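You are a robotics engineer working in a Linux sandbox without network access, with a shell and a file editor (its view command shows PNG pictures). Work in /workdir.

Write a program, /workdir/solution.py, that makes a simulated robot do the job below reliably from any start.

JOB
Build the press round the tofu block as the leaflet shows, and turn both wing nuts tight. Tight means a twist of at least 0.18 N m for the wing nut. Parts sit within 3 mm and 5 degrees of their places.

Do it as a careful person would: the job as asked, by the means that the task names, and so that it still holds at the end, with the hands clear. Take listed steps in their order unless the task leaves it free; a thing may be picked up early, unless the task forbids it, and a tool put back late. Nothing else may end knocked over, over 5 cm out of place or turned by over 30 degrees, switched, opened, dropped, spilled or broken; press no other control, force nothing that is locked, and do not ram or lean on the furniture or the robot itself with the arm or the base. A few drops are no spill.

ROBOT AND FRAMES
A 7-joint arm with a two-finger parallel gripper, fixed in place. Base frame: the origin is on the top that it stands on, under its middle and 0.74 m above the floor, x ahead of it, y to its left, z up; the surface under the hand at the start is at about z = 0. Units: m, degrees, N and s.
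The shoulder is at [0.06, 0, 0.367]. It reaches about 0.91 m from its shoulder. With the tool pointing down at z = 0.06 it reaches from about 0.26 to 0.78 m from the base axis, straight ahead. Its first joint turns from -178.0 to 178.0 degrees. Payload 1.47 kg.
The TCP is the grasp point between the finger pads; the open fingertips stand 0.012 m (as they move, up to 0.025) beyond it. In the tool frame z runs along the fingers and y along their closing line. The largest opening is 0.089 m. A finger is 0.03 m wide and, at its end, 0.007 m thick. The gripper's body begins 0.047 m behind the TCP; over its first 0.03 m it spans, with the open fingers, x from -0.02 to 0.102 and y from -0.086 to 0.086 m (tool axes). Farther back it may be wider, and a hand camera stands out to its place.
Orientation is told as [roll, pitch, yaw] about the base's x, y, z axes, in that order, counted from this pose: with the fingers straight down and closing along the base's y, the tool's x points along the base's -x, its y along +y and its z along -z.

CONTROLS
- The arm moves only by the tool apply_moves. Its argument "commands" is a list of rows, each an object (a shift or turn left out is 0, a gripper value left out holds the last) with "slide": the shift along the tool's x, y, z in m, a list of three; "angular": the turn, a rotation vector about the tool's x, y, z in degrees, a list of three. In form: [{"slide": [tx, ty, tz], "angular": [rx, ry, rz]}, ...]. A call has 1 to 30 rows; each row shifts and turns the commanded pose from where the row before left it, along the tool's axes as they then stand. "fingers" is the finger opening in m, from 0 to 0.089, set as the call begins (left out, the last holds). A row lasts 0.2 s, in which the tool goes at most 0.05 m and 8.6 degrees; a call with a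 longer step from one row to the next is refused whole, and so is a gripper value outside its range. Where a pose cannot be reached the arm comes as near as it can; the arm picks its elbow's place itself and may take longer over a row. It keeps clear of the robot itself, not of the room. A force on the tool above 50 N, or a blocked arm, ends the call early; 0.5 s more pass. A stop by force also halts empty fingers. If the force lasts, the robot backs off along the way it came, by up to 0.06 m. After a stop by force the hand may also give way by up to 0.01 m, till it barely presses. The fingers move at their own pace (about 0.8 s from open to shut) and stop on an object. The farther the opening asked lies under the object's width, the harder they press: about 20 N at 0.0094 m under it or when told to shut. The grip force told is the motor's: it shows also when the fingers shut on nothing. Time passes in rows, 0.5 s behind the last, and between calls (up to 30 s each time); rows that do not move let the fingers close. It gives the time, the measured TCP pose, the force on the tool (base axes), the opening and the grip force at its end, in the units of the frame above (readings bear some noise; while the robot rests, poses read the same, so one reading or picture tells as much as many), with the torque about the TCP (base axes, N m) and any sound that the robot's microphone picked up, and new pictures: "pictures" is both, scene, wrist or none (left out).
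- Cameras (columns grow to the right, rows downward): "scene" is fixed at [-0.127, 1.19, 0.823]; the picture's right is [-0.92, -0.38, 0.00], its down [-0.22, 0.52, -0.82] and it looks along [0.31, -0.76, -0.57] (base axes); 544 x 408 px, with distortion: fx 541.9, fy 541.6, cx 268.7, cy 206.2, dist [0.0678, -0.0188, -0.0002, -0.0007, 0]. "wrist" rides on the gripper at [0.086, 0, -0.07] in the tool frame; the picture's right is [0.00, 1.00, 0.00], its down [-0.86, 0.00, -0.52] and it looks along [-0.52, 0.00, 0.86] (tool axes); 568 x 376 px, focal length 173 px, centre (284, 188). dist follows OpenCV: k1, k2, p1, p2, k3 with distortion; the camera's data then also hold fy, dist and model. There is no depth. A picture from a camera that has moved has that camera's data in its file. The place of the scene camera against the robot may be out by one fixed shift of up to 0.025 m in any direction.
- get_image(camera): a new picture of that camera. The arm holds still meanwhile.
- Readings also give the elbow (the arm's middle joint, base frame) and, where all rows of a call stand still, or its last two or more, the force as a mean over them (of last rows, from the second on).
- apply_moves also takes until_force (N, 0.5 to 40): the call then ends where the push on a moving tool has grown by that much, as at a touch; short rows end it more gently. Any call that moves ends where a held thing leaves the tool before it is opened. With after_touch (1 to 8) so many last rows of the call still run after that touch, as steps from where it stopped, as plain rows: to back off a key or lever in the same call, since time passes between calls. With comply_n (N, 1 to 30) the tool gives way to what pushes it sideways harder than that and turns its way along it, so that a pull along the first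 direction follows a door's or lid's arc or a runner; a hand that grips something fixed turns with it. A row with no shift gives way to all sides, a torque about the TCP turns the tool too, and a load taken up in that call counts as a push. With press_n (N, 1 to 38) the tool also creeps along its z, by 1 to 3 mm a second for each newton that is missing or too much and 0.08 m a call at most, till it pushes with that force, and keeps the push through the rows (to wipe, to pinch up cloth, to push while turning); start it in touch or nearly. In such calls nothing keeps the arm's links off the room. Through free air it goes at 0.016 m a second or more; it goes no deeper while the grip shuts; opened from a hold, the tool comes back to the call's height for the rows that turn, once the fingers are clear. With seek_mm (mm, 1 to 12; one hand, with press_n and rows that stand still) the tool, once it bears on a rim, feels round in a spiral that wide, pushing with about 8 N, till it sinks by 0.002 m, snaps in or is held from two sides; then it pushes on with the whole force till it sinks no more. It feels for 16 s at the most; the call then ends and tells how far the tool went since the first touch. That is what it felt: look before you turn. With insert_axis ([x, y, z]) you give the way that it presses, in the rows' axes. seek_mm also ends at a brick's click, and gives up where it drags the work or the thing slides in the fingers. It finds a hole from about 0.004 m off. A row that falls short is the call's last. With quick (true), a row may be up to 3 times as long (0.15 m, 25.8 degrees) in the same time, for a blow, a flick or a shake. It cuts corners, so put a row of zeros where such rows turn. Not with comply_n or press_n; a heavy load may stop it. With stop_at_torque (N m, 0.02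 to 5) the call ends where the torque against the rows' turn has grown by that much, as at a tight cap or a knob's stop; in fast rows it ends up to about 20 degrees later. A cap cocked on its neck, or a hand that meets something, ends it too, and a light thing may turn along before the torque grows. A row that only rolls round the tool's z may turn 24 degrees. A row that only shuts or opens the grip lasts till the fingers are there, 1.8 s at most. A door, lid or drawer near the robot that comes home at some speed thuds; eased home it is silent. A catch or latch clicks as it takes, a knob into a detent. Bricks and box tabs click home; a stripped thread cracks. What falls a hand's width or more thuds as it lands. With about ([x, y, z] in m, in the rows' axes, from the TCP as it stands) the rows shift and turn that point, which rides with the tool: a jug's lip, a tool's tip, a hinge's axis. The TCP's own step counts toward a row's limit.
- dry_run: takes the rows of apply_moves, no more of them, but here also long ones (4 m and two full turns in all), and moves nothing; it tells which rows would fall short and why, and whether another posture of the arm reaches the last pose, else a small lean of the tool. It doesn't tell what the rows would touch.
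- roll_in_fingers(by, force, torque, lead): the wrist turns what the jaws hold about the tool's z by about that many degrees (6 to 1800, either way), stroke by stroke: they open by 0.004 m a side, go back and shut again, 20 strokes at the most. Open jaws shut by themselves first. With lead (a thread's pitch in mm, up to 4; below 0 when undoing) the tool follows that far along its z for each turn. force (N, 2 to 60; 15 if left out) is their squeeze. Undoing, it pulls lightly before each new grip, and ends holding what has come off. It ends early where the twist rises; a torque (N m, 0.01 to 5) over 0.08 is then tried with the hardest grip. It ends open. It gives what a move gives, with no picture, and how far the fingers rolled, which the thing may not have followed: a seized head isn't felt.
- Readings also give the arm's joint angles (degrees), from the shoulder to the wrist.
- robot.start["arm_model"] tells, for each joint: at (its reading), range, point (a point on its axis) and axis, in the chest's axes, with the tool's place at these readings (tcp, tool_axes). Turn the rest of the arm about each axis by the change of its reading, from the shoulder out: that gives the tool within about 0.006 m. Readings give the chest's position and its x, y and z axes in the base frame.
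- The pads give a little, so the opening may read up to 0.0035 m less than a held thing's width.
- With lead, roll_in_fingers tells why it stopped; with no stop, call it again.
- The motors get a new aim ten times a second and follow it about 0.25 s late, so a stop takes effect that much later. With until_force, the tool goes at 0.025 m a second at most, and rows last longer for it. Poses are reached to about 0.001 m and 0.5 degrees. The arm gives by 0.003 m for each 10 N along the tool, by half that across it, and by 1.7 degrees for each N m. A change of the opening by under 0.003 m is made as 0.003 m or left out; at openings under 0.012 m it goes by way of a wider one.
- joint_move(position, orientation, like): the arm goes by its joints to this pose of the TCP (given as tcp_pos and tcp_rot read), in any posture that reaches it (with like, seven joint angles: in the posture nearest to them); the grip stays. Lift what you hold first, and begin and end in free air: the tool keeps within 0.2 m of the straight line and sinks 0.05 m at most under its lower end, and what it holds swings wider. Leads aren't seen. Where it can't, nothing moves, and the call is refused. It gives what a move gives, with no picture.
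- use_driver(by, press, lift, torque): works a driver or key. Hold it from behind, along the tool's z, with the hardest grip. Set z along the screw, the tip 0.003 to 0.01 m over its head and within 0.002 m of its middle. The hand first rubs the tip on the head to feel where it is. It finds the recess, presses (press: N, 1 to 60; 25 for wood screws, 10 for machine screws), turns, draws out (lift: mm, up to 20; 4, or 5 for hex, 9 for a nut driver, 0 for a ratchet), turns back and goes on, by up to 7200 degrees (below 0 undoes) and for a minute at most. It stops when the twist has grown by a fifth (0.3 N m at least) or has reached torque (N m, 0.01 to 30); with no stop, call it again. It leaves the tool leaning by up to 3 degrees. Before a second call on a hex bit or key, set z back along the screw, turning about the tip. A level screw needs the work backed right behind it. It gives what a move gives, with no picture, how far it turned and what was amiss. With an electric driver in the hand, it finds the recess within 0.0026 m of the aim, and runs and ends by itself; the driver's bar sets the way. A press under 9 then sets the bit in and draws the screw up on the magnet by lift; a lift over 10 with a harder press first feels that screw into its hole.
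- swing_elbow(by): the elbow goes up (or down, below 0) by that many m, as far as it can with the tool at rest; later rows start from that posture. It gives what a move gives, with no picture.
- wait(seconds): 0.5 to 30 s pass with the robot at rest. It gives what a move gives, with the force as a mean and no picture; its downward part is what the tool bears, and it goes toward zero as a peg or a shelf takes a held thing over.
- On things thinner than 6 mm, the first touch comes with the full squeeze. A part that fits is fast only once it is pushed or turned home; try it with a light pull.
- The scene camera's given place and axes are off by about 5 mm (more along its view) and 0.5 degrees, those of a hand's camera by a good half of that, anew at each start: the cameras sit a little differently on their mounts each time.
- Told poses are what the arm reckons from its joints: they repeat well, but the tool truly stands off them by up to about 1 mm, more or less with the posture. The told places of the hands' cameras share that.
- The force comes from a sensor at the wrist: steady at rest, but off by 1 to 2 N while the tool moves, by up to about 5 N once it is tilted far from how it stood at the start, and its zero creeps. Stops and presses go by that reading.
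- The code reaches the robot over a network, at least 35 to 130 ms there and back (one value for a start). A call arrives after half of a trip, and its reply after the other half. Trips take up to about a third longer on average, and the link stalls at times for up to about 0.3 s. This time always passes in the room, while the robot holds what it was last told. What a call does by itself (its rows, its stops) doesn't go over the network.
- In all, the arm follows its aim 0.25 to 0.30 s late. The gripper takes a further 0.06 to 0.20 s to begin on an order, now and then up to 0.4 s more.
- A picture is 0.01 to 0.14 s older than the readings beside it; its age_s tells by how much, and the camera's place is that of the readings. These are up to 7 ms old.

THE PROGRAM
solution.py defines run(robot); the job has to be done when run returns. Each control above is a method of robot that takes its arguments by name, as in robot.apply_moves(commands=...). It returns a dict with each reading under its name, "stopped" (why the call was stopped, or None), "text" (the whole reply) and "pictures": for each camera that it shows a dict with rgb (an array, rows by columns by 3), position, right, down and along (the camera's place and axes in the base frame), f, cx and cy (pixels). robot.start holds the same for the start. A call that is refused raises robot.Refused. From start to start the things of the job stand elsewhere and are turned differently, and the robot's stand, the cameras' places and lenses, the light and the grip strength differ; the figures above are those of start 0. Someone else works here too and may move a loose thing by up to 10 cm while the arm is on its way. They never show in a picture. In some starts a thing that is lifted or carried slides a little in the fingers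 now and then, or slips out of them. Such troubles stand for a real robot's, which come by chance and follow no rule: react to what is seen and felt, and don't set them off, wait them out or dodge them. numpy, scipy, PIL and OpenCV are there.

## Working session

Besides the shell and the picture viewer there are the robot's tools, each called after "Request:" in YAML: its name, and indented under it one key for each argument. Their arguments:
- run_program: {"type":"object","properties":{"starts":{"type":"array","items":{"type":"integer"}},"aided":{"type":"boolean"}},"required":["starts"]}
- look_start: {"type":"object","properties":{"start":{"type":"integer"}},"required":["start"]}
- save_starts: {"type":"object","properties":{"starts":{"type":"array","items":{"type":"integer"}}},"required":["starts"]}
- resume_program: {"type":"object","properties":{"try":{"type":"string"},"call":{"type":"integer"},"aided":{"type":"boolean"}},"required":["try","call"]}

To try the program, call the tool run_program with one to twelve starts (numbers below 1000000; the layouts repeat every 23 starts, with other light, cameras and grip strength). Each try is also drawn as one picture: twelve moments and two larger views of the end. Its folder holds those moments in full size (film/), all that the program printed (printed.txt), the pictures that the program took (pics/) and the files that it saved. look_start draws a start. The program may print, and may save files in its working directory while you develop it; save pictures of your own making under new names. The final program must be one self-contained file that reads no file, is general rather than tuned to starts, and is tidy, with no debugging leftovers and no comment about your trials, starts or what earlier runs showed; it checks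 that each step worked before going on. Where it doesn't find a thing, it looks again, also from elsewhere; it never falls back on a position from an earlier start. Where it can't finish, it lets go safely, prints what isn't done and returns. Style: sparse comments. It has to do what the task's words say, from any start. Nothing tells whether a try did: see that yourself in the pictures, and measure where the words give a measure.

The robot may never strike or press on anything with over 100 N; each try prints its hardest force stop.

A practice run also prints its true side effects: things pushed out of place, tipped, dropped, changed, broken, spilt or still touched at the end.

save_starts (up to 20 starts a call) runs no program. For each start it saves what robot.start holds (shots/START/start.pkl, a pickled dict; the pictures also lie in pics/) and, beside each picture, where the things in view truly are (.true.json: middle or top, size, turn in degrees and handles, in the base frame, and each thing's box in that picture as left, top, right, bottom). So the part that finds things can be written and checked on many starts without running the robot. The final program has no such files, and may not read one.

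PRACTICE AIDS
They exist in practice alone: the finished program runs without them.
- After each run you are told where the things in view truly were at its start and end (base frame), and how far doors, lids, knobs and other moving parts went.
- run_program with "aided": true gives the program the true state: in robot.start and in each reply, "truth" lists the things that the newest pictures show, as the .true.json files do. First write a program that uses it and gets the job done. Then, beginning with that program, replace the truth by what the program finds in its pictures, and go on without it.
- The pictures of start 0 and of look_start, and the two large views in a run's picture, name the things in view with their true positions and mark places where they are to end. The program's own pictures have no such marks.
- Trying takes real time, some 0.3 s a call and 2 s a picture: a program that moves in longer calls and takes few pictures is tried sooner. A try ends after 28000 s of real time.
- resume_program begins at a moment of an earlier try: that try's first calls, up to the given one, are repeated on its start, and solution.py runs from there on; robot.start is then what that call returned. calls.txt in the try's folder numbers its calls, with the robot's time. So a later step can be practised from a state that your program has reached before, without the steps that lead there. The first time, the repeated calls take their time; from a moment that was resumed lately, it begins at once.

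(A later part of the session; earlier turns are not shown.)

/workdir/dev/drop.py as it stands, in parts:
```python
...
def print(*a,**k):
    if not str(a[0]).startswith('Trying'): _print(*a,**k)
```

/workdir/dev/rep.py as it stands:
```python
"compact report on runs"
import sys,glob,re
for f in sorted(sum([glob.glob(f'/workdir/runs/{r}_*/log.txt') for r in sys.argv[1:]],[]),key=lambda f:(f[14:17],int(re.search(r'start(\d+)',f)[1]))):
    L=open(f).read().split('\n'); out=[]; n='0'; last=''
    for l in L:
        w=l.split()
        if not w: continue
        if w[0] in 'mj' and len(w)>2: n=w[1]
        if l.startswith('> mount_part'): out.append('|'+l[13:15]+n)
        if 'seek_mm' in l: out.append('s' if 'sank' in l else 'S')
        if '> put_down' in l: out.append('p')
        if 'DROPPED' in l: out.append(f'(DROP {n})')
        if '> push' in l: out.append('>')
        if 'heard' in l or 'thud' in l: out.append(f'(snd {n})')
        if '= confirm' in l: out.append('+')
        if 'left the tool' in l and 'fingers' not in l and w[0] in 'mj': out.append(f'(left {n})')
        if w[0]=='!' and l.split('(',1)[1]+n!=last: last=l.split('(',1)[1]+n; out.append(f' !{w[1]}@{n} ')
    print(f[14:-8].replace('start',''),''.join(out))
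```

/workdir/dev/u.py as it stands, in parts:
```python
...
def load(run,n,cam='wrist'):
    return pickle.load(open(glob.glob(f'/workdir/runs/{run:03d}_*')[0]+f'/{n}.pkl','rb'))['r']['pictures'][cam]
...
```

```bash
cd /workdir; ls; ls dev; python3 dev/rep.py 052; cat dev/lg.sh dev/rs.py ed.sh dev/common.py dev/drop.py; ls runs 2>/dev/null | tail -5
```

```text
dev
ed.sh
mk.sh
pics
runs
shots
solution.py
src
start0
tmp
ba.py
cal.pkl
cal1.npy
common.py
drop.py
e1.py
e2.py
e3.py
e31.py
e32.py
e33.py
e34.py
e35.py
e36.py
e4.py
e5.py
e6.py
e7.py
e8.py
e9.py
grips.py
k1.py
k2.py
k3.py
k4.py
leaf.py
lg.sh
lib0.py
lib1.py
m1.py
m2.py
moved.py
nuts.pkl
par.sh
rep.py
rs.py
rv.py
slips.py
sm.sh
st.py
sub.py
t1.py
t10.py
t11.py
t12.py
t13.py
t14.py
t15.py
t16.py
t17.py
t18.py
t19.py
t2.py
t20.py
t21.py
t22.py
t23.py
t24.py
t25.py
t26.py
t27.py
t28.py
t29.py
t3.py
t30.py
t31.py
t32.py
t33.py
t34.py
t35.py
t36.py
t37.py
t38.py
t39.py
t4.py
t40.py
t41.py
t42.py
t43.py
t44.py
t45.py
t46.py
t47.py
t48.py
t49.py
t5.py
t50.py
t51.py
t6.py
t7.py
t8.py
t9.py
tofu_only.py
tofus.py
trace.py
u.py
v.py
x0.py
052_3 |to38+|lo67+|lo96+|sh121S+|sh147+|li174+|ba202+|co229+|co253s+|wi280p+|wi414p(snd 458)(left 458) !travel@458 >>>>>>>>>>>>>> !mount_part@701 
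052_5 |to38+|lo66+|lo92+|sh116+|sh143+|li170+|ba200+|co223+|co249+|wi273+|wi392>p+
052_6 |to38+|lo65+|lo100+|sh136+|sh163+|li197 !reach_for@207 +|ba243+|co271+|co304s+|wi332p+|wi464p+
052_9 |to38+|lo67+|lo93(left 104) !inspect_grip@104 +|sh134+|sh161+|li188+|ba218+|co252 !recognise@258 +|co293s+|wi321+|wi446 !start_thread@476 p !start_thread@507 p+
052_10 |to38+|lo74+|lo103(snd 118)(left 118) !travel@118 pp+|sh207+|sh234+|li259+|ba286 !confirm@316 +|co327+|co353s+|wi376p(snd 395)(left 395) !travel@395  !approach@403 p(snd 424)(left 424) !travel@424  !screw_down@436 >p+|wi599 !approach@599  !approach@605  !approach@611  !approach@622  !recognise@634  !approach@644  !approach@654  !approach@660  !approach@665  !approach@676  !approach@686  !approach@696  !approach@702  !travel@711  !travel@716  !travel@722  !approach@727  !approach@733  !mount_part@738 
052_14 |to38+|lo67+|lo91+|sh128+|sh155+|li180 !confirm@211 +|ba239+|co267+|co295s+|wi322>p(left 365)+|wi481> !inspect_grip@510 +
#!/bin/bash
# lg.sh run from to
if [[ $1 == *_* ]]; then f=/workdir/runs/${1/_/_start}/log.txt; else f=$(ls /workdir/runs/$1*/log.txt|head -1); fi
awk -v a=$2 -v b=$3 '{ if ($1=="m"||$1=="j") n=$2; else if (NF>1 && $(NF-1)=="call") n=$NF; if (n>=a && n<=b) print }' $f | sed "s/^ *//; s/  */ /g; s/, /,/g; s/\[ /[/g; s/\. / /g; s/\.\]/]/g; s/ \]/]/g; s/until_force/uf/; s/'//g; s/: the force on the tool changed.*/ F/; s/ t [0-9.]* / /" | cut -c1-${4:-230}
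"rs.py run call [experiment.py]: builds solution.py that resumes from a logged state"
import sys,glob,pickle,os
run,call=sys.argv[1],int(sys.argv[2])
S=pickle.load(open(glob.glob(f'/workdir/runs/{run.replace("_","_start")}{"" if "_" in run else "*"}/states.pkl')[0],'rb'))
keys=[k for k in S if k[0]==call]
if not keys: print(list(S)); sys.exit(1)
t=f"\n_D={S[keys[0]]!r}\n_N0[0]={call}\n"
if len(sys.argv)>3: t+=open(sys.argv[3]).read()+"\ndef _run(robot):\n    b=Builder(robot); exp(b,*_restore(b,_D))\n"
else: t+="Builder.survey=lambda s:_restore(s,_D)\n"
open('/workdir/tmp/rs_.py','w').write(t); os.system('/workdir/mk.sh dev/trace.py tmp/rs_.py'); print(keys)
#!/bin/bash
cd /workdir; cat > tmp/ed.py; PYTHONPATH=dev python3 -c "from sub import *; exec(open('tmp/ed.py').read())"

import pickle
np.set_printoptions(suppress=True,linewidth=200,precision=4)
def show(p): return f"{(p.p*1000).round(1)} rpy {Rotation.from_matrix(p.R).as_euler('xyz',degrees=True).round(1)}"
TRUTH={}
def note(r):
    t=r.get('truth') or []
    for n in set(x['name'] for x in t):
        new=[x for x in t if x['name']==n]
        old=[o for o in TRUTH.get(n,[]) if all(np.linalg.norm(np.subtract(o['centre'],x['centre']))>0.005 for x in new)]
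        TRUTH[n]=(new+old)[:2 if n in('wing nut','black collar') or 'side' in n else 1]
LOG=open('log.txt','w') if __name__!='__main__' else None
def log(*a): print(*a,file=LOG,flush=True)

_DROP=dict(left=[],armed=None,rng=None)
def _drop(b,by):
    w=b.arm.opening
    b.arm.follow([b.arm.aim.shifted(by*i) for i in (1,2,3)],fingers=float(min(w+0.012,0.089)))
    b.arm.grip(b.grasp.width-0.014 if b.held.kind is not TOFU else w); log('  (DROPPED)',b.held.kind.name,'call',_LAST['n'])
_take0=Builder.take
def _take(b,thing,grasp):
    _take0(b,thing,grasp); r=_DROP['rng']
    if thing.kind in _DROP['left'] and (len(b.bench.free_seats(thing.kind))==1 or r.random()<0.5):
        _DROP['left'].remove(thing.kind)
        if r.random()<0.35:
            b.arm.shift(Z*r.uniform(0,0.045),0.02); _drop(b,0.012*Z); raise Lost('dropped')
        _DROP['armed']=r.uniform(0.15,0.95)
Builder.take=_take
_swing0=Arm.swing_to
def _swing(arm,joints,splits=3):
    g=_DROP['armed']
    if g is None or not _B[0].held: return _swing0(arm,joints,splits)
    _DROP['armed']=None; q=arm.joints+(joints-arm.joints)*g
    _swing0(arm,q); d=tool_at(joints).p-arm.aim.p
    _drop(_B[0],unit(d)*min(0.025,np.linalg.norm(d)/3)); raise Failed('dropped')
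Arm.swing_to=_swing
def _run(robot):
    r=_DROP['rng']=np.random.default_rng(int(robot.start['pictures']['wrist']['rgb'].sum()))
    _DROP['left']=_CHOOSE(r); last=list(SEATS).index(_DROP['left'][-1]); log('drops',[k.name for k in _DROP['left']])
    b=Builder(robot); b.survey()
    try:
        while b.bench.parts_left() and list(SEATS).index(b.bench.parts_left()[0])<=last: b.mount_part(b.bench.parts_left()[0])
        print('DONE')
    except Failed as e: print('STOP',e)
    b.rise()
_print=print
def print(*a,**k):
    if not str(a[0]).startswith('Trying'): _print(*a,**k)
052_start14
052_start3
052_start5
052_start6
052_start9
```

Request:
look_start:
  start: 10

```text
clock: 0.0
tcp_pos: [0.3693, 0.3808, 0.2531]
tcp_rot: [0.0, 0.0, 0.0]
ft_force: [0.0, 0.0, 0.0]
ft_torque: [0.0, 0.0, 0.0]
gripper_width: 0.0887
gripper_force: 0.1
joint angles: [44.9, 8.8, 6.2, 119.1, -1.2, 52.2, -128.2]
elbow: [0.1242, 0.0722, 0.6491]
chest position: [0.0001, -0.0, 0.3672]
chest axes: [[1.0, 0.0004, 0.0], [-0.0004, 1.0, 0.0], [0.0, 0.0, 1.0]]
pictures: runs/053_start10/pics/000_scene.png, runs/053_start10/pics/000_wrist.png
```

View /workdir/runs/053_start10/pics/000_scene.png

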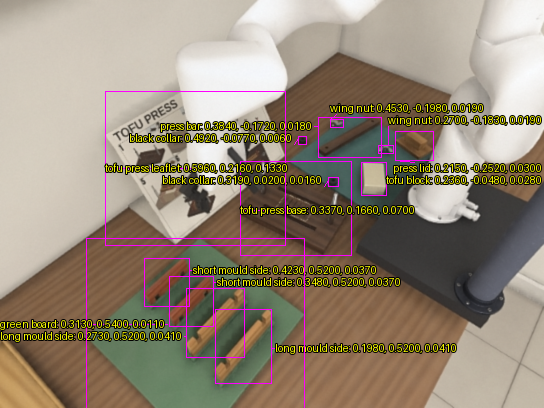

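```bash
cd /workdir; dev/lg.sh 052_10 376 440 200 | grep -v "^[mj] " | head -70
```

```text
= confirm 0.6348 [-98.7 -0.5 126] rpy [-0.1 -0.1 -15.1] TRUE d [0.2 0.3 0] yaw 105.0 tilt 0 v92
> mount_part wing nut call 377
> find wing nut call 377
> attempt wing nut [452.9 -197.4 19.1] rpy [90.3 -2.1 7.4] call 377
> approach wing nut [452.9 -197.4 19.1] rpy [90.3 -2.1 7.4]  call 377
> travel [453.4 -201.4 209.3] rpy [-180 0 -82.6] [453.4 -201.4 50.4] rpy [-180 0 -82.6] [453.4 -201.4 33.7] rpy [-180 0 -82.6] call 377
= recognise 0.6705 wing nut [449.7 -197.2 19.6] rpy [99.1 -20.4 3.6] TRUE d [-0.3 0.8 0.6] yaw 6.0 tilt 90 v93
= recognise 0.633 wing nut [449.7 -197.4 19] rpy [93.2 -18.2 4.9] TRUE d [-0.3 0.6 0] yaw 6.0 tilt 90 v94
> reach_for wing nut [449.7 -197.4 19] rpy [93.2 -18.2 4.9]  call 384
> take wing nut [449.7 -197.4 19] rpy [93.2 -18.2 4.9]  call 388
= inspect_grip 0.5802 vs grasp [0.3 -0.5 -0.6] rpy [-0.6 -0.1 -0] TRUE d [-0.4 0.4 0.3] yaw 3.0 tilt 90 v95
> put_down call 391
> travel [392 -222.7 74.6] rpy [179.5 -64.4 -107.6] [392 -222.7 34.6] rpy [179.5 -64.4 -107.6] call 391
> travel [392 -222.7 74.6] rpy [179.5 -64.4 -107.6] [392 -222.7 34.6] rpy [179.5 -64.4 -107.6] call 392
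! travel Failed(the arm stopped on its way (the held thing left the tool; the commanded pose is now the measured one))
! travel Failed(the arm stopped on its way (the held thing left the tool; the commanded pose is now the measured one))
! put_down Failed(the arm stopped on its way (the held thing left the tool; the commanded pose is now the measured one))
! attempt Failed(the arm stopped on its way (the held thing left the tool; the commanded pose is now the measured one))
> recover wing nut [449.6 -196.6 34.3] rpy [92.7 -18.2 4.9] call 395
> look_round [0.3962 -0.2141 0.1581] call 397
> look_at [0.3962 -0.2141 0.1581] -80 call 397
> travel [433.4 -179.4 250] rpy [-180 0 -112.5] call 397
> look_at [0.3962 -0.2141 0.1581] 80 call 399
> travel [380.5 -262.5 250] rpy [180 0 47.5] call 399
wing nut [267.8 -185.9 19] rpy [90.1 18 -149.7]
wing nut [436.7 173.6 145.3] rpy [0.1 -0.1 53.6]
> find wing nut call 401
> attempt wing nut [436.7 173.6 145.3] rpy [0.1 -0.1 53.6] call 401
> approach wing nut [436.7 173.6 145.3] rpy [0.1 -0.1 53.6]  call 401
> travel [436.7 173.6 197.1] rpy [-179.9 0.1 -36.4] [436.7 173.6 178.4] rpy [-179.9 0.1 -36.4] [436.7 173.6 162] rpy [-179.9 0.1 -36.4] call 401
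= recognise 0.5985 wing nut [419.1 176.1 81.4] rpy [136.2 49.4 145.4] TRUE d [2.1 263.1 62.4] yaw 78.0 tilt 90 v98
! approach Lost("the wing nut cant be gripped where it lies")
! attempt Lost("the wing nut cant be gripped where it lies")
> recover wing nut [419.1 176.1 81.4] rpy [136.2 49.4 145.4] call 404
> look_round [0.4191 0.1761 0.0814] call 405
> look_at [0.4191 0.1761 0.0814] -80 call 405
> travel [407.6 225.3 250] rpy [180 0 -53.9] call 405
> look_at [0.4191 0.1761 0.0814] 80 call 407
> travel [451 136.9 250] rpy [180 0 106.1] call 407
wing nut [267.8 -185.9 19] rpy [90.1 18 -149.7]
wing nut [418 -80.3 32.2] rpy [-138.4 -76.7 128.9]
> find wing nut call 409
> attempt wing nut [267.8 -185.9 19] rpy [90.1 18 -149.7] call 409
> approach wing nut [267.8 -185.9 19] rpy [90.1 18 -149.7]  call 409
> travel [265.8 -182.4 197] rpy [180 0 120.3] [265.8 -182.4 50.4] rpy [180 0 120.3] [265.8 -182.4 33.8] rpy [180 0 120.3] call 409
= recognise 0.7121 wing nut [268.2 -185.2 19] rpy [93.6 18 -148.6] TRUE d [0.2 -0.2 -0] yaw -150.0 tilt 90 v101
= recognise 0.6715 wing nut [268.3 -185.2 19] rpy [92.9 16.8 -149.4] TRUE d [0.3 -0.2 -0] yaw -150.0 tilt 90 v102
> reach_for wing nut [268.3 -185.2 19] rpy [92.9 16.8 -149.4]  call 414
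> take wing nut [268.3 -185.2 19] rpy [92.9 16.8 -149.4]  call 418
= inspect_grip 0.5996 vs grasp [0.5 -2.5 -2.3] rpy [-3.2 -0.9 0] TRUE d [1.1 -3.1 -1.9] yaw -150.0 tilt 90 v103
> put_down call 421
> travel [382.9 -244.4 77.7] rpy [-179.8 -61.5 61.7] [382.9 -244.4 37.7] rpy [-179.8 -61.5 61.7] call 421
> travel [382.9 -244.4 77.7] rpy [-179.8 -61.5 61.7] [382.9 -244.4 37.7] rpy [-179.8 -61.5 61.7] call 422
! travel Failed(the arm stopped on its way (the held thing left the tool; the commanded pose is now the measured one))
! travel Failed(the arm stopped on its way (the held thing left the tool; the commanded pose is now the measured one))
! put_down Failed(the arm stopped on its way (the held thing left the tool; the commanded pose is now the measured one))
! attempt Failed(the arm stopped on its way (the held thing left the tool; the commanded pose is now the measured one))
> recover wing nut [270.1 -187.1 32.1] rpy [89.5 17 -150.3] call 424
> look_round [0.2964 -0.1887 0.1493] call 427
> look_at [0.2964 -0.1887 0.1493] -80 call 427
> travel [318.4 -143.3 250] rpy [-180 0 -118.6] call 427
> look_at [0.2964 -0.1887 0.1493] 80 call 429
> travel [257 -220.2 250] rpy [180 0 41.4] call 429
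wing nut [418 -80.3 32.2] rpy [-138.4 -76.7 128.9]
wing nut [437.3 177.2 142.8] rpy [0 -0 148]
> find wing nut call 431
> attempt wing nut [437.3 177.2 142.8] rpy [0 -0 148] call 431
> travel [436 179.4 197.1] rpy [-180 -0 112.8] [436 179.4 159.6] rpy [-180 -0 112.8] [436 179.4 159.6] rpy [-180 0 22.8] [436 179.4 159.6] rpy [180 0 -67.2] call 431
> screw_down wing nut [437.3 177.2 142.8] rpy [0 -0 148] 112.8 call 433
! screw_down Lost("the wing nut isnt on its stud")
```

```bash
cd /workdir; dev/lg.sh 052_10 436 740 170 | grep -v "^[mj] " | grep -v "travel\|look_at\|! attempt\|> approach\|> find" | cut -c1-150 | head -120; ls runs/052_start10; cat runs/052_start10/printed.txt | tail -8
```

```text
! screw_down Lost("the wing nut isnt on its stud")
> recover wing nut [437.3 177.2 142.8] rpy [0 -0 148] call 436
> look_round [0.4373 0.1772 0.1428] call 438
wing nut [418 -80.3 32.2] rpy [-138.4 -76.7 128.9]
wing nut [502.7 64 20.6] rpy [50.6 61.6 132.7]
> attempt wing nut [418 -80.3 32.2] rpy [-138.4 -76.7 128.9] call 442
= recognise 0.7988 wing nut [416.9 -87.3 19] rpy [85.9 -18 -102.3] TRUE d [-0.1 -0.3 -0] yaw 78.0 tilt 90 v108
= recognise 0.7094 wing nut [416.8 -87.4 19] rpy [86.3 -19 -101.5] TRUE d [-0.2 -0.4 -0] yaw 78.0 tilt 90 v109
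> push wing nut [416.8 -87.4 19] rpy [86.3 -19 -101.5]  call 447
> reach_for wing nut [416.8 -87.4 19] rpy [86.3 -19 -101.5]  call 447
> recover wing nut [396.1 -68.1 18.3] rpy [86.3 -19 -101.5] call 453
> look_round [0.3961 -0.0681 0.0183] call 455
wing nut [502.7 64 20.6] rpy [50.6 61.6 132.7]
wing nut [398.2 -67.9 19] rpy [90.4 -18.8 -127.2]
> attempt wing nut [398.2 -67.9 19] rpy [90.4 -18.8 -127.2] call 459
= recognise 0.6683 wing nut [397.9 -68.3 19] rpy [91.6 -18.6 -133.3] TRUE d [0.9 -0.3 -0] yaw 49.0 tilt 90 v112
= recognise 0.6565 wing nut [397.8 -68.5 19] rpy [91.3 -17.7 -133.8] TRUE d [0.8 -0.5 0] yaw 49.0 tilt 90 v113
> reach_for wing nut [397.8 -68.5 19] rpy [91.3 -17.7 -133.8]  call 464
> take wing nut [397.8 -68.5 19] rpy [91.3 -17.7 -133.8]  call 468
= inspect_grip 0.6293 vs grasp [-0.7 -2.1 -2.5] rpy [-1.7 0.4 -0.1] TRUE d [2.6 -2.2 -1.9] yaw 47.0 tilt 90 v114
> put_down call 471
= inspect_grip 0.7214 vs grasp [-0.7 -1.1 -1.3] rpy [-2.5 0.6 -0] TRUE d [0.2 -1 -1.8] yaw -2.0 tilt 28 v115
> lower call 477
> let_go call 479
> attempt wing nut [388.8 -133.9 21] rpy [-0 -0 180] call 481
= recognise 0.7109 wing nut [388 -136.9 21] rpy [0 -0 -178.3] TRUE d [-0 0.1 -0] yaw 1.0 tilt 0 v116
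= recognise 0.6191 wing nut [387.9 -137 21] rpy [0 0 -179.8] TRUE d [-0.1 -0 -0] yaw 1.0 tilt 0 v117
> reach_for wing nut [387.9 -137 21] rpy [0 0 -179.8]  call 488
> take wing nut [387.9 -137 21] rpy [0 0 -179.8]  call 490
= inspect_grip 0.6409 vs grasp [0.1 0.1 -0.3] rpy [-0 0.1 0.2] TRUE d [-0 0.1 -0.5] yaw 1.0 tilt 0 v118
> line_up [98 0 143] rpy [0 0 -150] call 493
= inspect_grip 0.6741 vs grasp [-0.2 0.1 -0.3] rpy [-0.1 0 0.4] TRUE d [0.4 0.5 0.2] yaw 39.0 tilt 0 v119
= track_base 0.6192 [337.4 165.4 -0.1] rpy [-0 0.1 7.8] TRUE d [0.4 -0.6 -70.1] yaw -172.0 tilt 0
= inspect_grip 0.6824 vs grasp [-0.3 0.2 0.1] rpy [-0.2 0 0.5] TRUE d [-0.1 0.7 0.1] yaw 39.0 tilt 0 v120
= track_base 0.5494 [337.4 165.4 -0] rpy [-0 0.1 7.8] TRUE d [0.4 -0.6 -70] yaw -172.0 tilt 0
> search_base call 499
= search_base None [337.6 165.6 -0.1] rpy [-0 0.1 7.8] TRUE d [0.6 -0.4 -70.1] yaw -172.0 tilt 0
> line_up [98 0 143] rpy [0 0 -150] 0 call 504
= inspect_grip 0.6829 vs grasp [-0.3 0.2 -0.4] rpy [-0.2 0.1 0.5] TRUE d [0.1 -0.3 -0.2] yaw 38.0 tilt 0 v123
= track_base 0.6112 [337.2 165.2 -0.1] rpy [-0 0.1 7.8] TRUE d [0.2 -0.8 -70.1] yaw -172.0 tilt 0
= inspect_grip 0.6429 vs grasp [-0.5 0.2 -0.5] rpy [-0.2 0.1 0.6] TRUE d [0 0.3 0.1] yaw 39.0 tilt 0 v124
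= track_base 0.5535 [337.5 165.5 -0] rpy [-0 0.1 7.7] TRUE d [0.5 -0.5 -70] yaw -172.0 tilt 0
> insert [98 0 143] rpy [0 0 -150] call 509
> start_thread call 511
> screw_down wing nut [434.7 178.2 149.7] rpy [-0 -0.1 127.7] 127.2 call 515
> tighten call 579
= confirm 0.734 [98.7 0.6 143.3] rpy [0.4 0.2 67.1] TRUE d [0.4 0.4 0.2] yaw -105.0 tilt 0 v125
> mount_part wing nut call 600
> attempt wing nut [502.7 64 20.6] rpy [50.6 61.6 132.7] call 600
! approach Lost("the wing nut cant be gripped where it lies")
> recover wing nut [502.7 64 20.6] rpy [50.6 61.6 132.7] call 600
> look_round [0.5027 0.064 0.0206] call 601
wing nut [501.3 120.8 18.6] rpy [-1.6 4 -91.8]
> attempt wing nut [501.3 120.8 18.6] rpy [-1.6 4 -91.8] call 606
! approach Lost("the wing nut cant be gripped where it lies")
> recover wing nut [501.3 120.8 18.6] rpy [-1.6 4 -91.8] call 606
> look_round [0.5013 0.1208 0.0186] call 607
wing nut [588.9 14.6 162.8] rpy [78.7 -83.6 59.6]
> attempt wing nut [588.9 14.6 162.8] rpy [78.7 -83.6 59.6] call 612
! approach Lost("the wing nut cant be gripped where it lies")
> recover wing nut [588.9 14.6 162.8] rpy [78.7 -83.6 59.6] call 612
> look_round [0.5889 0.0146 0.1628] call 613
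> look_round [0.3375 0.1655 -0] call 619
wing nut [573.7 -22.9 15.5] rpy [-7.3 -52.9 -160.4]
> attempt wing nut [573.7 -22.9 15.5] rpy [-7.3 -52.9 -160.4] call 623
! approach Lost("the wing nut cant be gripped where it lies")
> recover wing nut [573.7 -22.9 15.5] rpy [-7.3 -52.9 -160.4] call 623
> look_round [0.5737 -0.0229 0.0155] call 624
wing nut [243.7 149.7 142.7] rpy [-0.2 -0 156.8]
> attempt wing nut [243.7 149.7 142.7] rpy [-0.2 -0 156.8] call 629
! recognise Lost("the wing nut isnt where it was")
! approach Lost("the wing nut isnt where it was")
> recover wing nut [243.7 149.7 142.7] rpy [-0.2 -0 156.8] call 635
> look_round [0.2437 0.1497 0.1427] call 636
> look_round [0.3375 0.1655 -0] call 641
wing nut [498 107.4 8.4] rpy [129.6 -3.4 -77.5]
> attempt wing nut [498 107.4 8.4] rpy [129.6 -3.4 -77.5] call 645
! approach Lost("the wing nut cant be gripped where it lies")
> recover wing nut [498 107.4 8.4] rpy [129.6 -3.4 -77.5] call 645
> look_round [0.498 0.1074 0.0084] call 646
> look_round [0.3375 0.1655 -0] call 651
wing nut [501.6 102.9 10.5] rpy [77.9 -3.4 -94.7]
> attempt wing nut [501.6 102.9 10.5] rpy [77.9 -3.4 -94.7] call 655
! approach Lost("the wing nut cant be gripped where it lies")
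> recover wing nut [501.6 102.9 10.5] rpy [77.9 -3.4 -94.7] call 655
> look_round [0.5016 0.1029 0.0105] call 656
wing nut [501.9 119.1 35.9] rpy [-1.6 -1 88.2]
> attempt wing nut [501.9 119.1 35.9] rpy [-1.6 -1 88.2] call 661
! approach Lost("the wing nut cant be gripped where it lies")
> recover wing nut [501.9 119.1 35.9] rpy [-1.6 -1 88.2] call 661
> look_round [0.5019 0.1191 0.0359] call 662
wing nut [590 12.4 160.6] rpy [87.1 83.4 45.6]
> attempt wing nut [590 12.4 160.6] rpy [87.1 83.4 45.6] call 666
! approach Lost("the wing nut cant be gripped where it lies")
> recover wing nut [590 12.4 160.6] rpy [87.1 83.4 45.6] call 666
> look_round [0.59 0.0124 0.1606] call 667
> look_round [0.3375 0.1655 -0] call 673
wing nut [498.1 106.6 8.4] rpy [131 1.8 -71.9]
> attempt wing nut [498.1 106.6 8.4] rpy [131 1.8 -71.9] call 677
! approach Lost("the wing nut cant be gripped where it lies")
> recover wing nut [498.1 106.6 8.4] rpy [131 1.8 -71.9] call 677
> look_round [0.4981 0.1066 0.0084] call 678
> look_round [0.3375 0.1655 -0] call 683
wing nut [501.2 104 11] rpy [76.4 -2.8 -94.2]
> attempt wing nut [501.2 104 11] rpy [76.4 -2.8 -94.2] call 687
! approach Lost("the wing nut cant be gripped where it lies")
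> recover wing nut [501.2 104 11] rpy [76.4 -2.8 -94.2] call 687
> look_round [0.5012 0.104 0.011] call 688
> look_round [0.3375 0.1655 -0] call 693
wing nut [499.4 109 9.7] rpy [144.2 2.6 -73.8]
> attempt wing nut [499.4 109 9.7] rpy [144.2 2.6 -73.8] call 697
! approach Lost("the wing nut cant be gripped where it lies")
> recover wing nut [499.4 109 9.7] rpy [144.2 2.6 -73.8] call 697
> look_round [0.4994 0.109 0.0097] call 698
wing nut [501.8 116.3 31.6] rpy [-2.5 -0.2 88.1]
> attempt wing nut [501.8 116.3 31.6] rpy [-2.5 -0.2 88.1] call 703
! approach Lost("the wing nut cant be gripped where it lies")
> recover wing nut [501.8 116.3 31.6] rpy [-2.5 -0.2 88.1] call 703
> look_round [0.5018 0.1163 0.0316] call 704
wing nut [666 -124.2 19.1] rpy [107.2 -49.8 -30.2]
calls.txt
film.png
log.txt
printed.txt
solution.py
states.pkl
Trying again: the wing nut can't be gripped where it lies.
Trying again: the arm stopped on its way (the force on the tool passed its limit at 160 N (the readings are from after the stop); the commanded pose is now the measured one).
Trying again: the arm stopped on its way (None).
Trying again: the arm stopped on its way (the force on the tool passed its limit at 94 N (the readings are from after the stop); the commanded pose is now the measured one).
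Trying again: the wing nut can't be gripped where it lies.
Trying again: the wing nut can't be gripped where it lies.
Stopped: the wing nut couldn't be fitted. Not done: wing nut.
cpu 783 pics 173 clock 1938.0
```

```bash
cd /workdir; ls shots | tr '\n' ' '; python3 - <<'E'
import json,glob,numpy as np
for s in range(23):
    fs=glob.glob(f'shots/{s}/**/*scene*.true.json',recursive=True)
    if not fs: print(s,'none'); continue
    T=json.load(open(fs[0])); T=T if isinstance(T,list) else T.get('things',T)
    out=[]
    for t in T:
        if any(k in t['name'] for k in('leaflet','board','base')): out.append(f"{t['name'].split()[-2][:5]}{t['name'].split()[-1][:4]} {np.round(np.array(t.get('centre',t.get('top')))[:2]*1000).astype(int)} {t.get('yaw')}")
    print(s,' | '.join(sorted(out)), [t['name'] for t in T if not any(k in t['name'] for k in('leaflet','board','base','side','nut','collar','press','tofu'))])
E
cat dev/st.py dev/v.py | head -80
```

```text
0 1 10 11 12 13 14 15 16 17 18 19 2 20 21 22 3 4 5 6 7 8 9 0 greenboar [306 508] -87.0 | pressbase [254 185] 84.0 | pressleaf [592 196] -90.0 []
1 pressbase [339 232] -92.0 | pressleaf [599 266] -90.0 | tealboar [293 -81] -94.0 []
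2 pressbase [518  19] -135.0 | pressleaf [ 663 -182] -134.0 | tealboar [ 259 -148] -137.0 []
3 pressbase [294 321] -93.0 []
4 greenboar [308 594] -89.0 | pressbase [321 295] -12.0 | pressleaf [602 272] -90.0 | tealboar [307 -10] -91.0 []
5 greenboar [ 590 -313] -180.0 | pressbase [ 286 -319] 178.0 | pressleaf [ 288 -586] -180.0 []
6 greenboar [306 602] -92.0 | pressbase [306 286] -18.0 []
7 greenboar [311  86] -91.0 | pressbase [ 338 -217] -90.0 | pressleaf [ 588 -220] -90.0 []
8 greenboar [313 581] -90.0 | pressbase [351 279] -91.0 | pressleaf [597 278] -91.0 []
9 pressbase [283 301] -106.0 | pressleaf [595 310] -92.0 []
10 greenboar [313 540] -90.0 | pressbase [337 166] -172.0 | pressleaf [596 216] -92.0 []
11 pressbase [335 282] -83.0 | pressleaf [595 320] -91.0 []
12 greenboar [313 640] -90.0 | pressbase [302 333] -89.0 | pressleaf [590 388] -90.0 []
13 greenboar [313 613] -89.0 | pressbase [332 298] -87.0 | pressleaf [595 295] -91.0 []
14 pressbase [408 -11] -130.0 | pressleaf [ 614 -218] -135.0 | tealboar [ 200 -243] -135.0 []
15 pressbase [ 340 -319] 179.0 | pressleaf [ 381 -595] -179.0 | tealboar [  37 -312] 179.0 []
16 pressbase [297 288] -88.0 | pressleaf [588 280] -90.0 | tealboar [313 -30] -90.0 []
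17 pressbase [303 253] -88.0 | pressleaf [595 249] -92.0 | tealboar [294 -83] -90.0 []
18 pressbase [342 279] -88.0 | pressleaf [598 228] -89.0 | tealboar [305 -28] -92.0 []
19 greenboar [709 266] -135.0 | pressbase [456  58] -148.0 []
20 greenboar [313 590] -90.0 | pressbase [366 287] -95.0 []
21 greenboar [313 540] -90.0 | pressbase [322 245] -6.0 []
22 pressbase [486  42] -136.0 | pressleaf [ 679 -159] -136.0 | tealboar [ 253 -158] -138.0 []
from v import *
def states(run): return pickle.load(open(f'/workdir/runs/{run.replace("_","_start")}/states.pkl','rb'))
def bench_of(d):
    L=lambda ts:[Thing(globals()[k],Pose(*p)) for k,p in ts]; b=Bench(Pose(*d['base']))
    b.boards,b.fixtures,b.loose,b.seated=L(d['boards']),L(d['fixtures']),L(d['loose']),L(d['seated']); return b
def sg(pose,g): return f"{'D' if g.direct else 'i'} w{g.width*1000:.0f} c{g.cost:.1f} slant {angle_between((pose@g.tool).z,-Z):.0f}"
def chain(b,th):
    import time; t=time.time(); pose=th.pose; out=[]
    for _ in range(5):
        P=Planner(b,th); c,g=P.first_move(pose)
        if g is None: out.append('NONE'); break
        if isinstance(g,Shove):
            end=[e for _,e,X_ in P.slides(pose) for x in X_ if x.tool.distance(g.tool)+np.abs(x.stroke-g.stroke).sum()<1e-9][0]
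            out.append(f'{c:.1f} {"drag" if g.drag else "shove"} {(g.stroke[:2]*1000).round()} z{((pose@g.tool).p[2]-fingertip(0))*1000:.0f} |'); pose=end; continue
        out.append(f'{c:.1f} '+sg(pose,g))
        if g.direct and P.best_seat(g)[0]<np.inf: break
        try: put,pose=P.stop(g,pose)
        except Failed as e: out.append(str(e)); break
        out.append(f'-> d{put.distance(th.pose)*1000:.0f} tilt {put.tilt:.0f} slant {angle_between((put@g.tool).z,-Z):.0f} j6 {posture(put@g.tool)[0][5]:.0f} |')
    return ' '.join(' '.join(out).replace('. ',' ').replace('.]',']').split())+f' ({time.time()-t:.1f}s)'
import sys,glob,pickle,json
exec(''.join(open(f).read() for f in sorted(glob.glob('/workdir/src/*.py'))))
from u import load,loadpic,tile
np.set_printoptions(suppress=True,linewidth=200,precision=4)
def draw(view,items,scale=3,crop=None,others=(),gamma=0.7):
    im=cv2.resize((255*(view.rgb[:,:,::-1]/255.)**gamma).astype(np.uint8)*1,None,fx=scale,fy=scale,interpolation=cv2.INTER_CUBIC)
    cs,_=cv2.findContours(cv2.resize(view.clear,None,fx=scale,fy=scale),cv2.RETR_LIST,cv2.CHAIN_APPROX_SIMPLE); cv2.drawContours(im,cs,-1,(255,128,0),1)
    allp=[]
    for solid,pose in items:
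        e=Edges(view,solid,pose,[o for o in list(items)+list(others) if o[1] is not pose],2)
        for p,a in zip(e.pixels,e.agreement()):
            q=(p+0.5)*scale-0.5; allp.append(q)
            cv2.circle(im,tuple((q*16).astype(int)),20,(0,int(255*a),int(255*(1-a))),-1,cv2.LINE_AA,4)
    if crop and allp:
        c=(np.min(allp,0)+np.max(allp,0))/2; im=cv2.getRectSubPix(im,(crop,crop) if np.isscalar(crop) else crop,tuple(c.round()))
    return im
def show(p): return f"{(p.p*1000).round(1)} rpy {Rotation.from_matrix(p.R).as_euler('xyz',degrees=True).round(1)}"
def data(s):
    return pickle.load(open(sorted(glob.glob(f'/workdir/runs/*_start{s}/data.pkl'))[-1],'rb'))
def told(c):
    U,_,V=np.linalg.svd(np.stack([c['right'],c['down'],c['along']],1)); return Pose(c['position'],U@V)
def cal(s):
    c=pickle.load(open('/workdir/dev/cal.pkl','rb'))[s]; return Pose(c[0],c[1]),Pose(c[2],c[3])
def views(s,tag,d=None):
    d=d or data(s); B,seat=cal(s)
    return [View(x['pic'],told(x['pic'])@seat,Pose(x['p'],x['R']),x['w']) for x in d['D'] if x['tag'] in ([tag] if isinstance(tag,str) else tag)]
NAMES={'tofu':'tofu block','lid':'press lid','bar':'press bar','collar':'black collar','nut':'wing nut','long side':'long mould side','short side':'short mould side','base':'tofu press base','green':'green board','teal':'teal board','leaflet':'tofu press leaflet'}
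BOARDS=[RACK,BOARD]
KINDS={BASE:['tofu press base'],BOARDS[0]:['green board'],BOARDS[1]:['teal board'],LEAFLET:['tofu press leaflet'],TOFU:['tofu block'],LONG_SIDE:['long mould side'],SHORT_SIDE:['short mould side'],LID:['press lid'],BAR:['press bar'],COLLAR:['black collar'],NUT:['wing nut']}
def truths(d,k): return [t for n in KINDS[k] for t in d['truth'][n]]
def err(d,k,P): return min(np.linalg.norm((P.p-t['centre'])[:2]) for t in truths(d,k))*1000
cv2.setNumThreads(1)
```

```bash
cd /workdir; python3 - <<'E'
import glob,cv2,numpy as np
ims=[]
for s in range(23):
    f=glob.glob(f'shots/{s}/**/*scene*.png',recursive=True)[0]
    im=cv2.resize(cv2.imread(f),(326,245),interpolation=cv2.INTER_AREA); cv2.putText(im,str(s),(5,20),0,0.7,(0,0,255),2); ims.append(im)
ims.append(ims[0]*0)
cv2.imwrite('tmp/n.png',np.vstack([np.hstack(ims[i:i+6]) for i in range(0,24,6)]))
E
```

```text
(no output)
```

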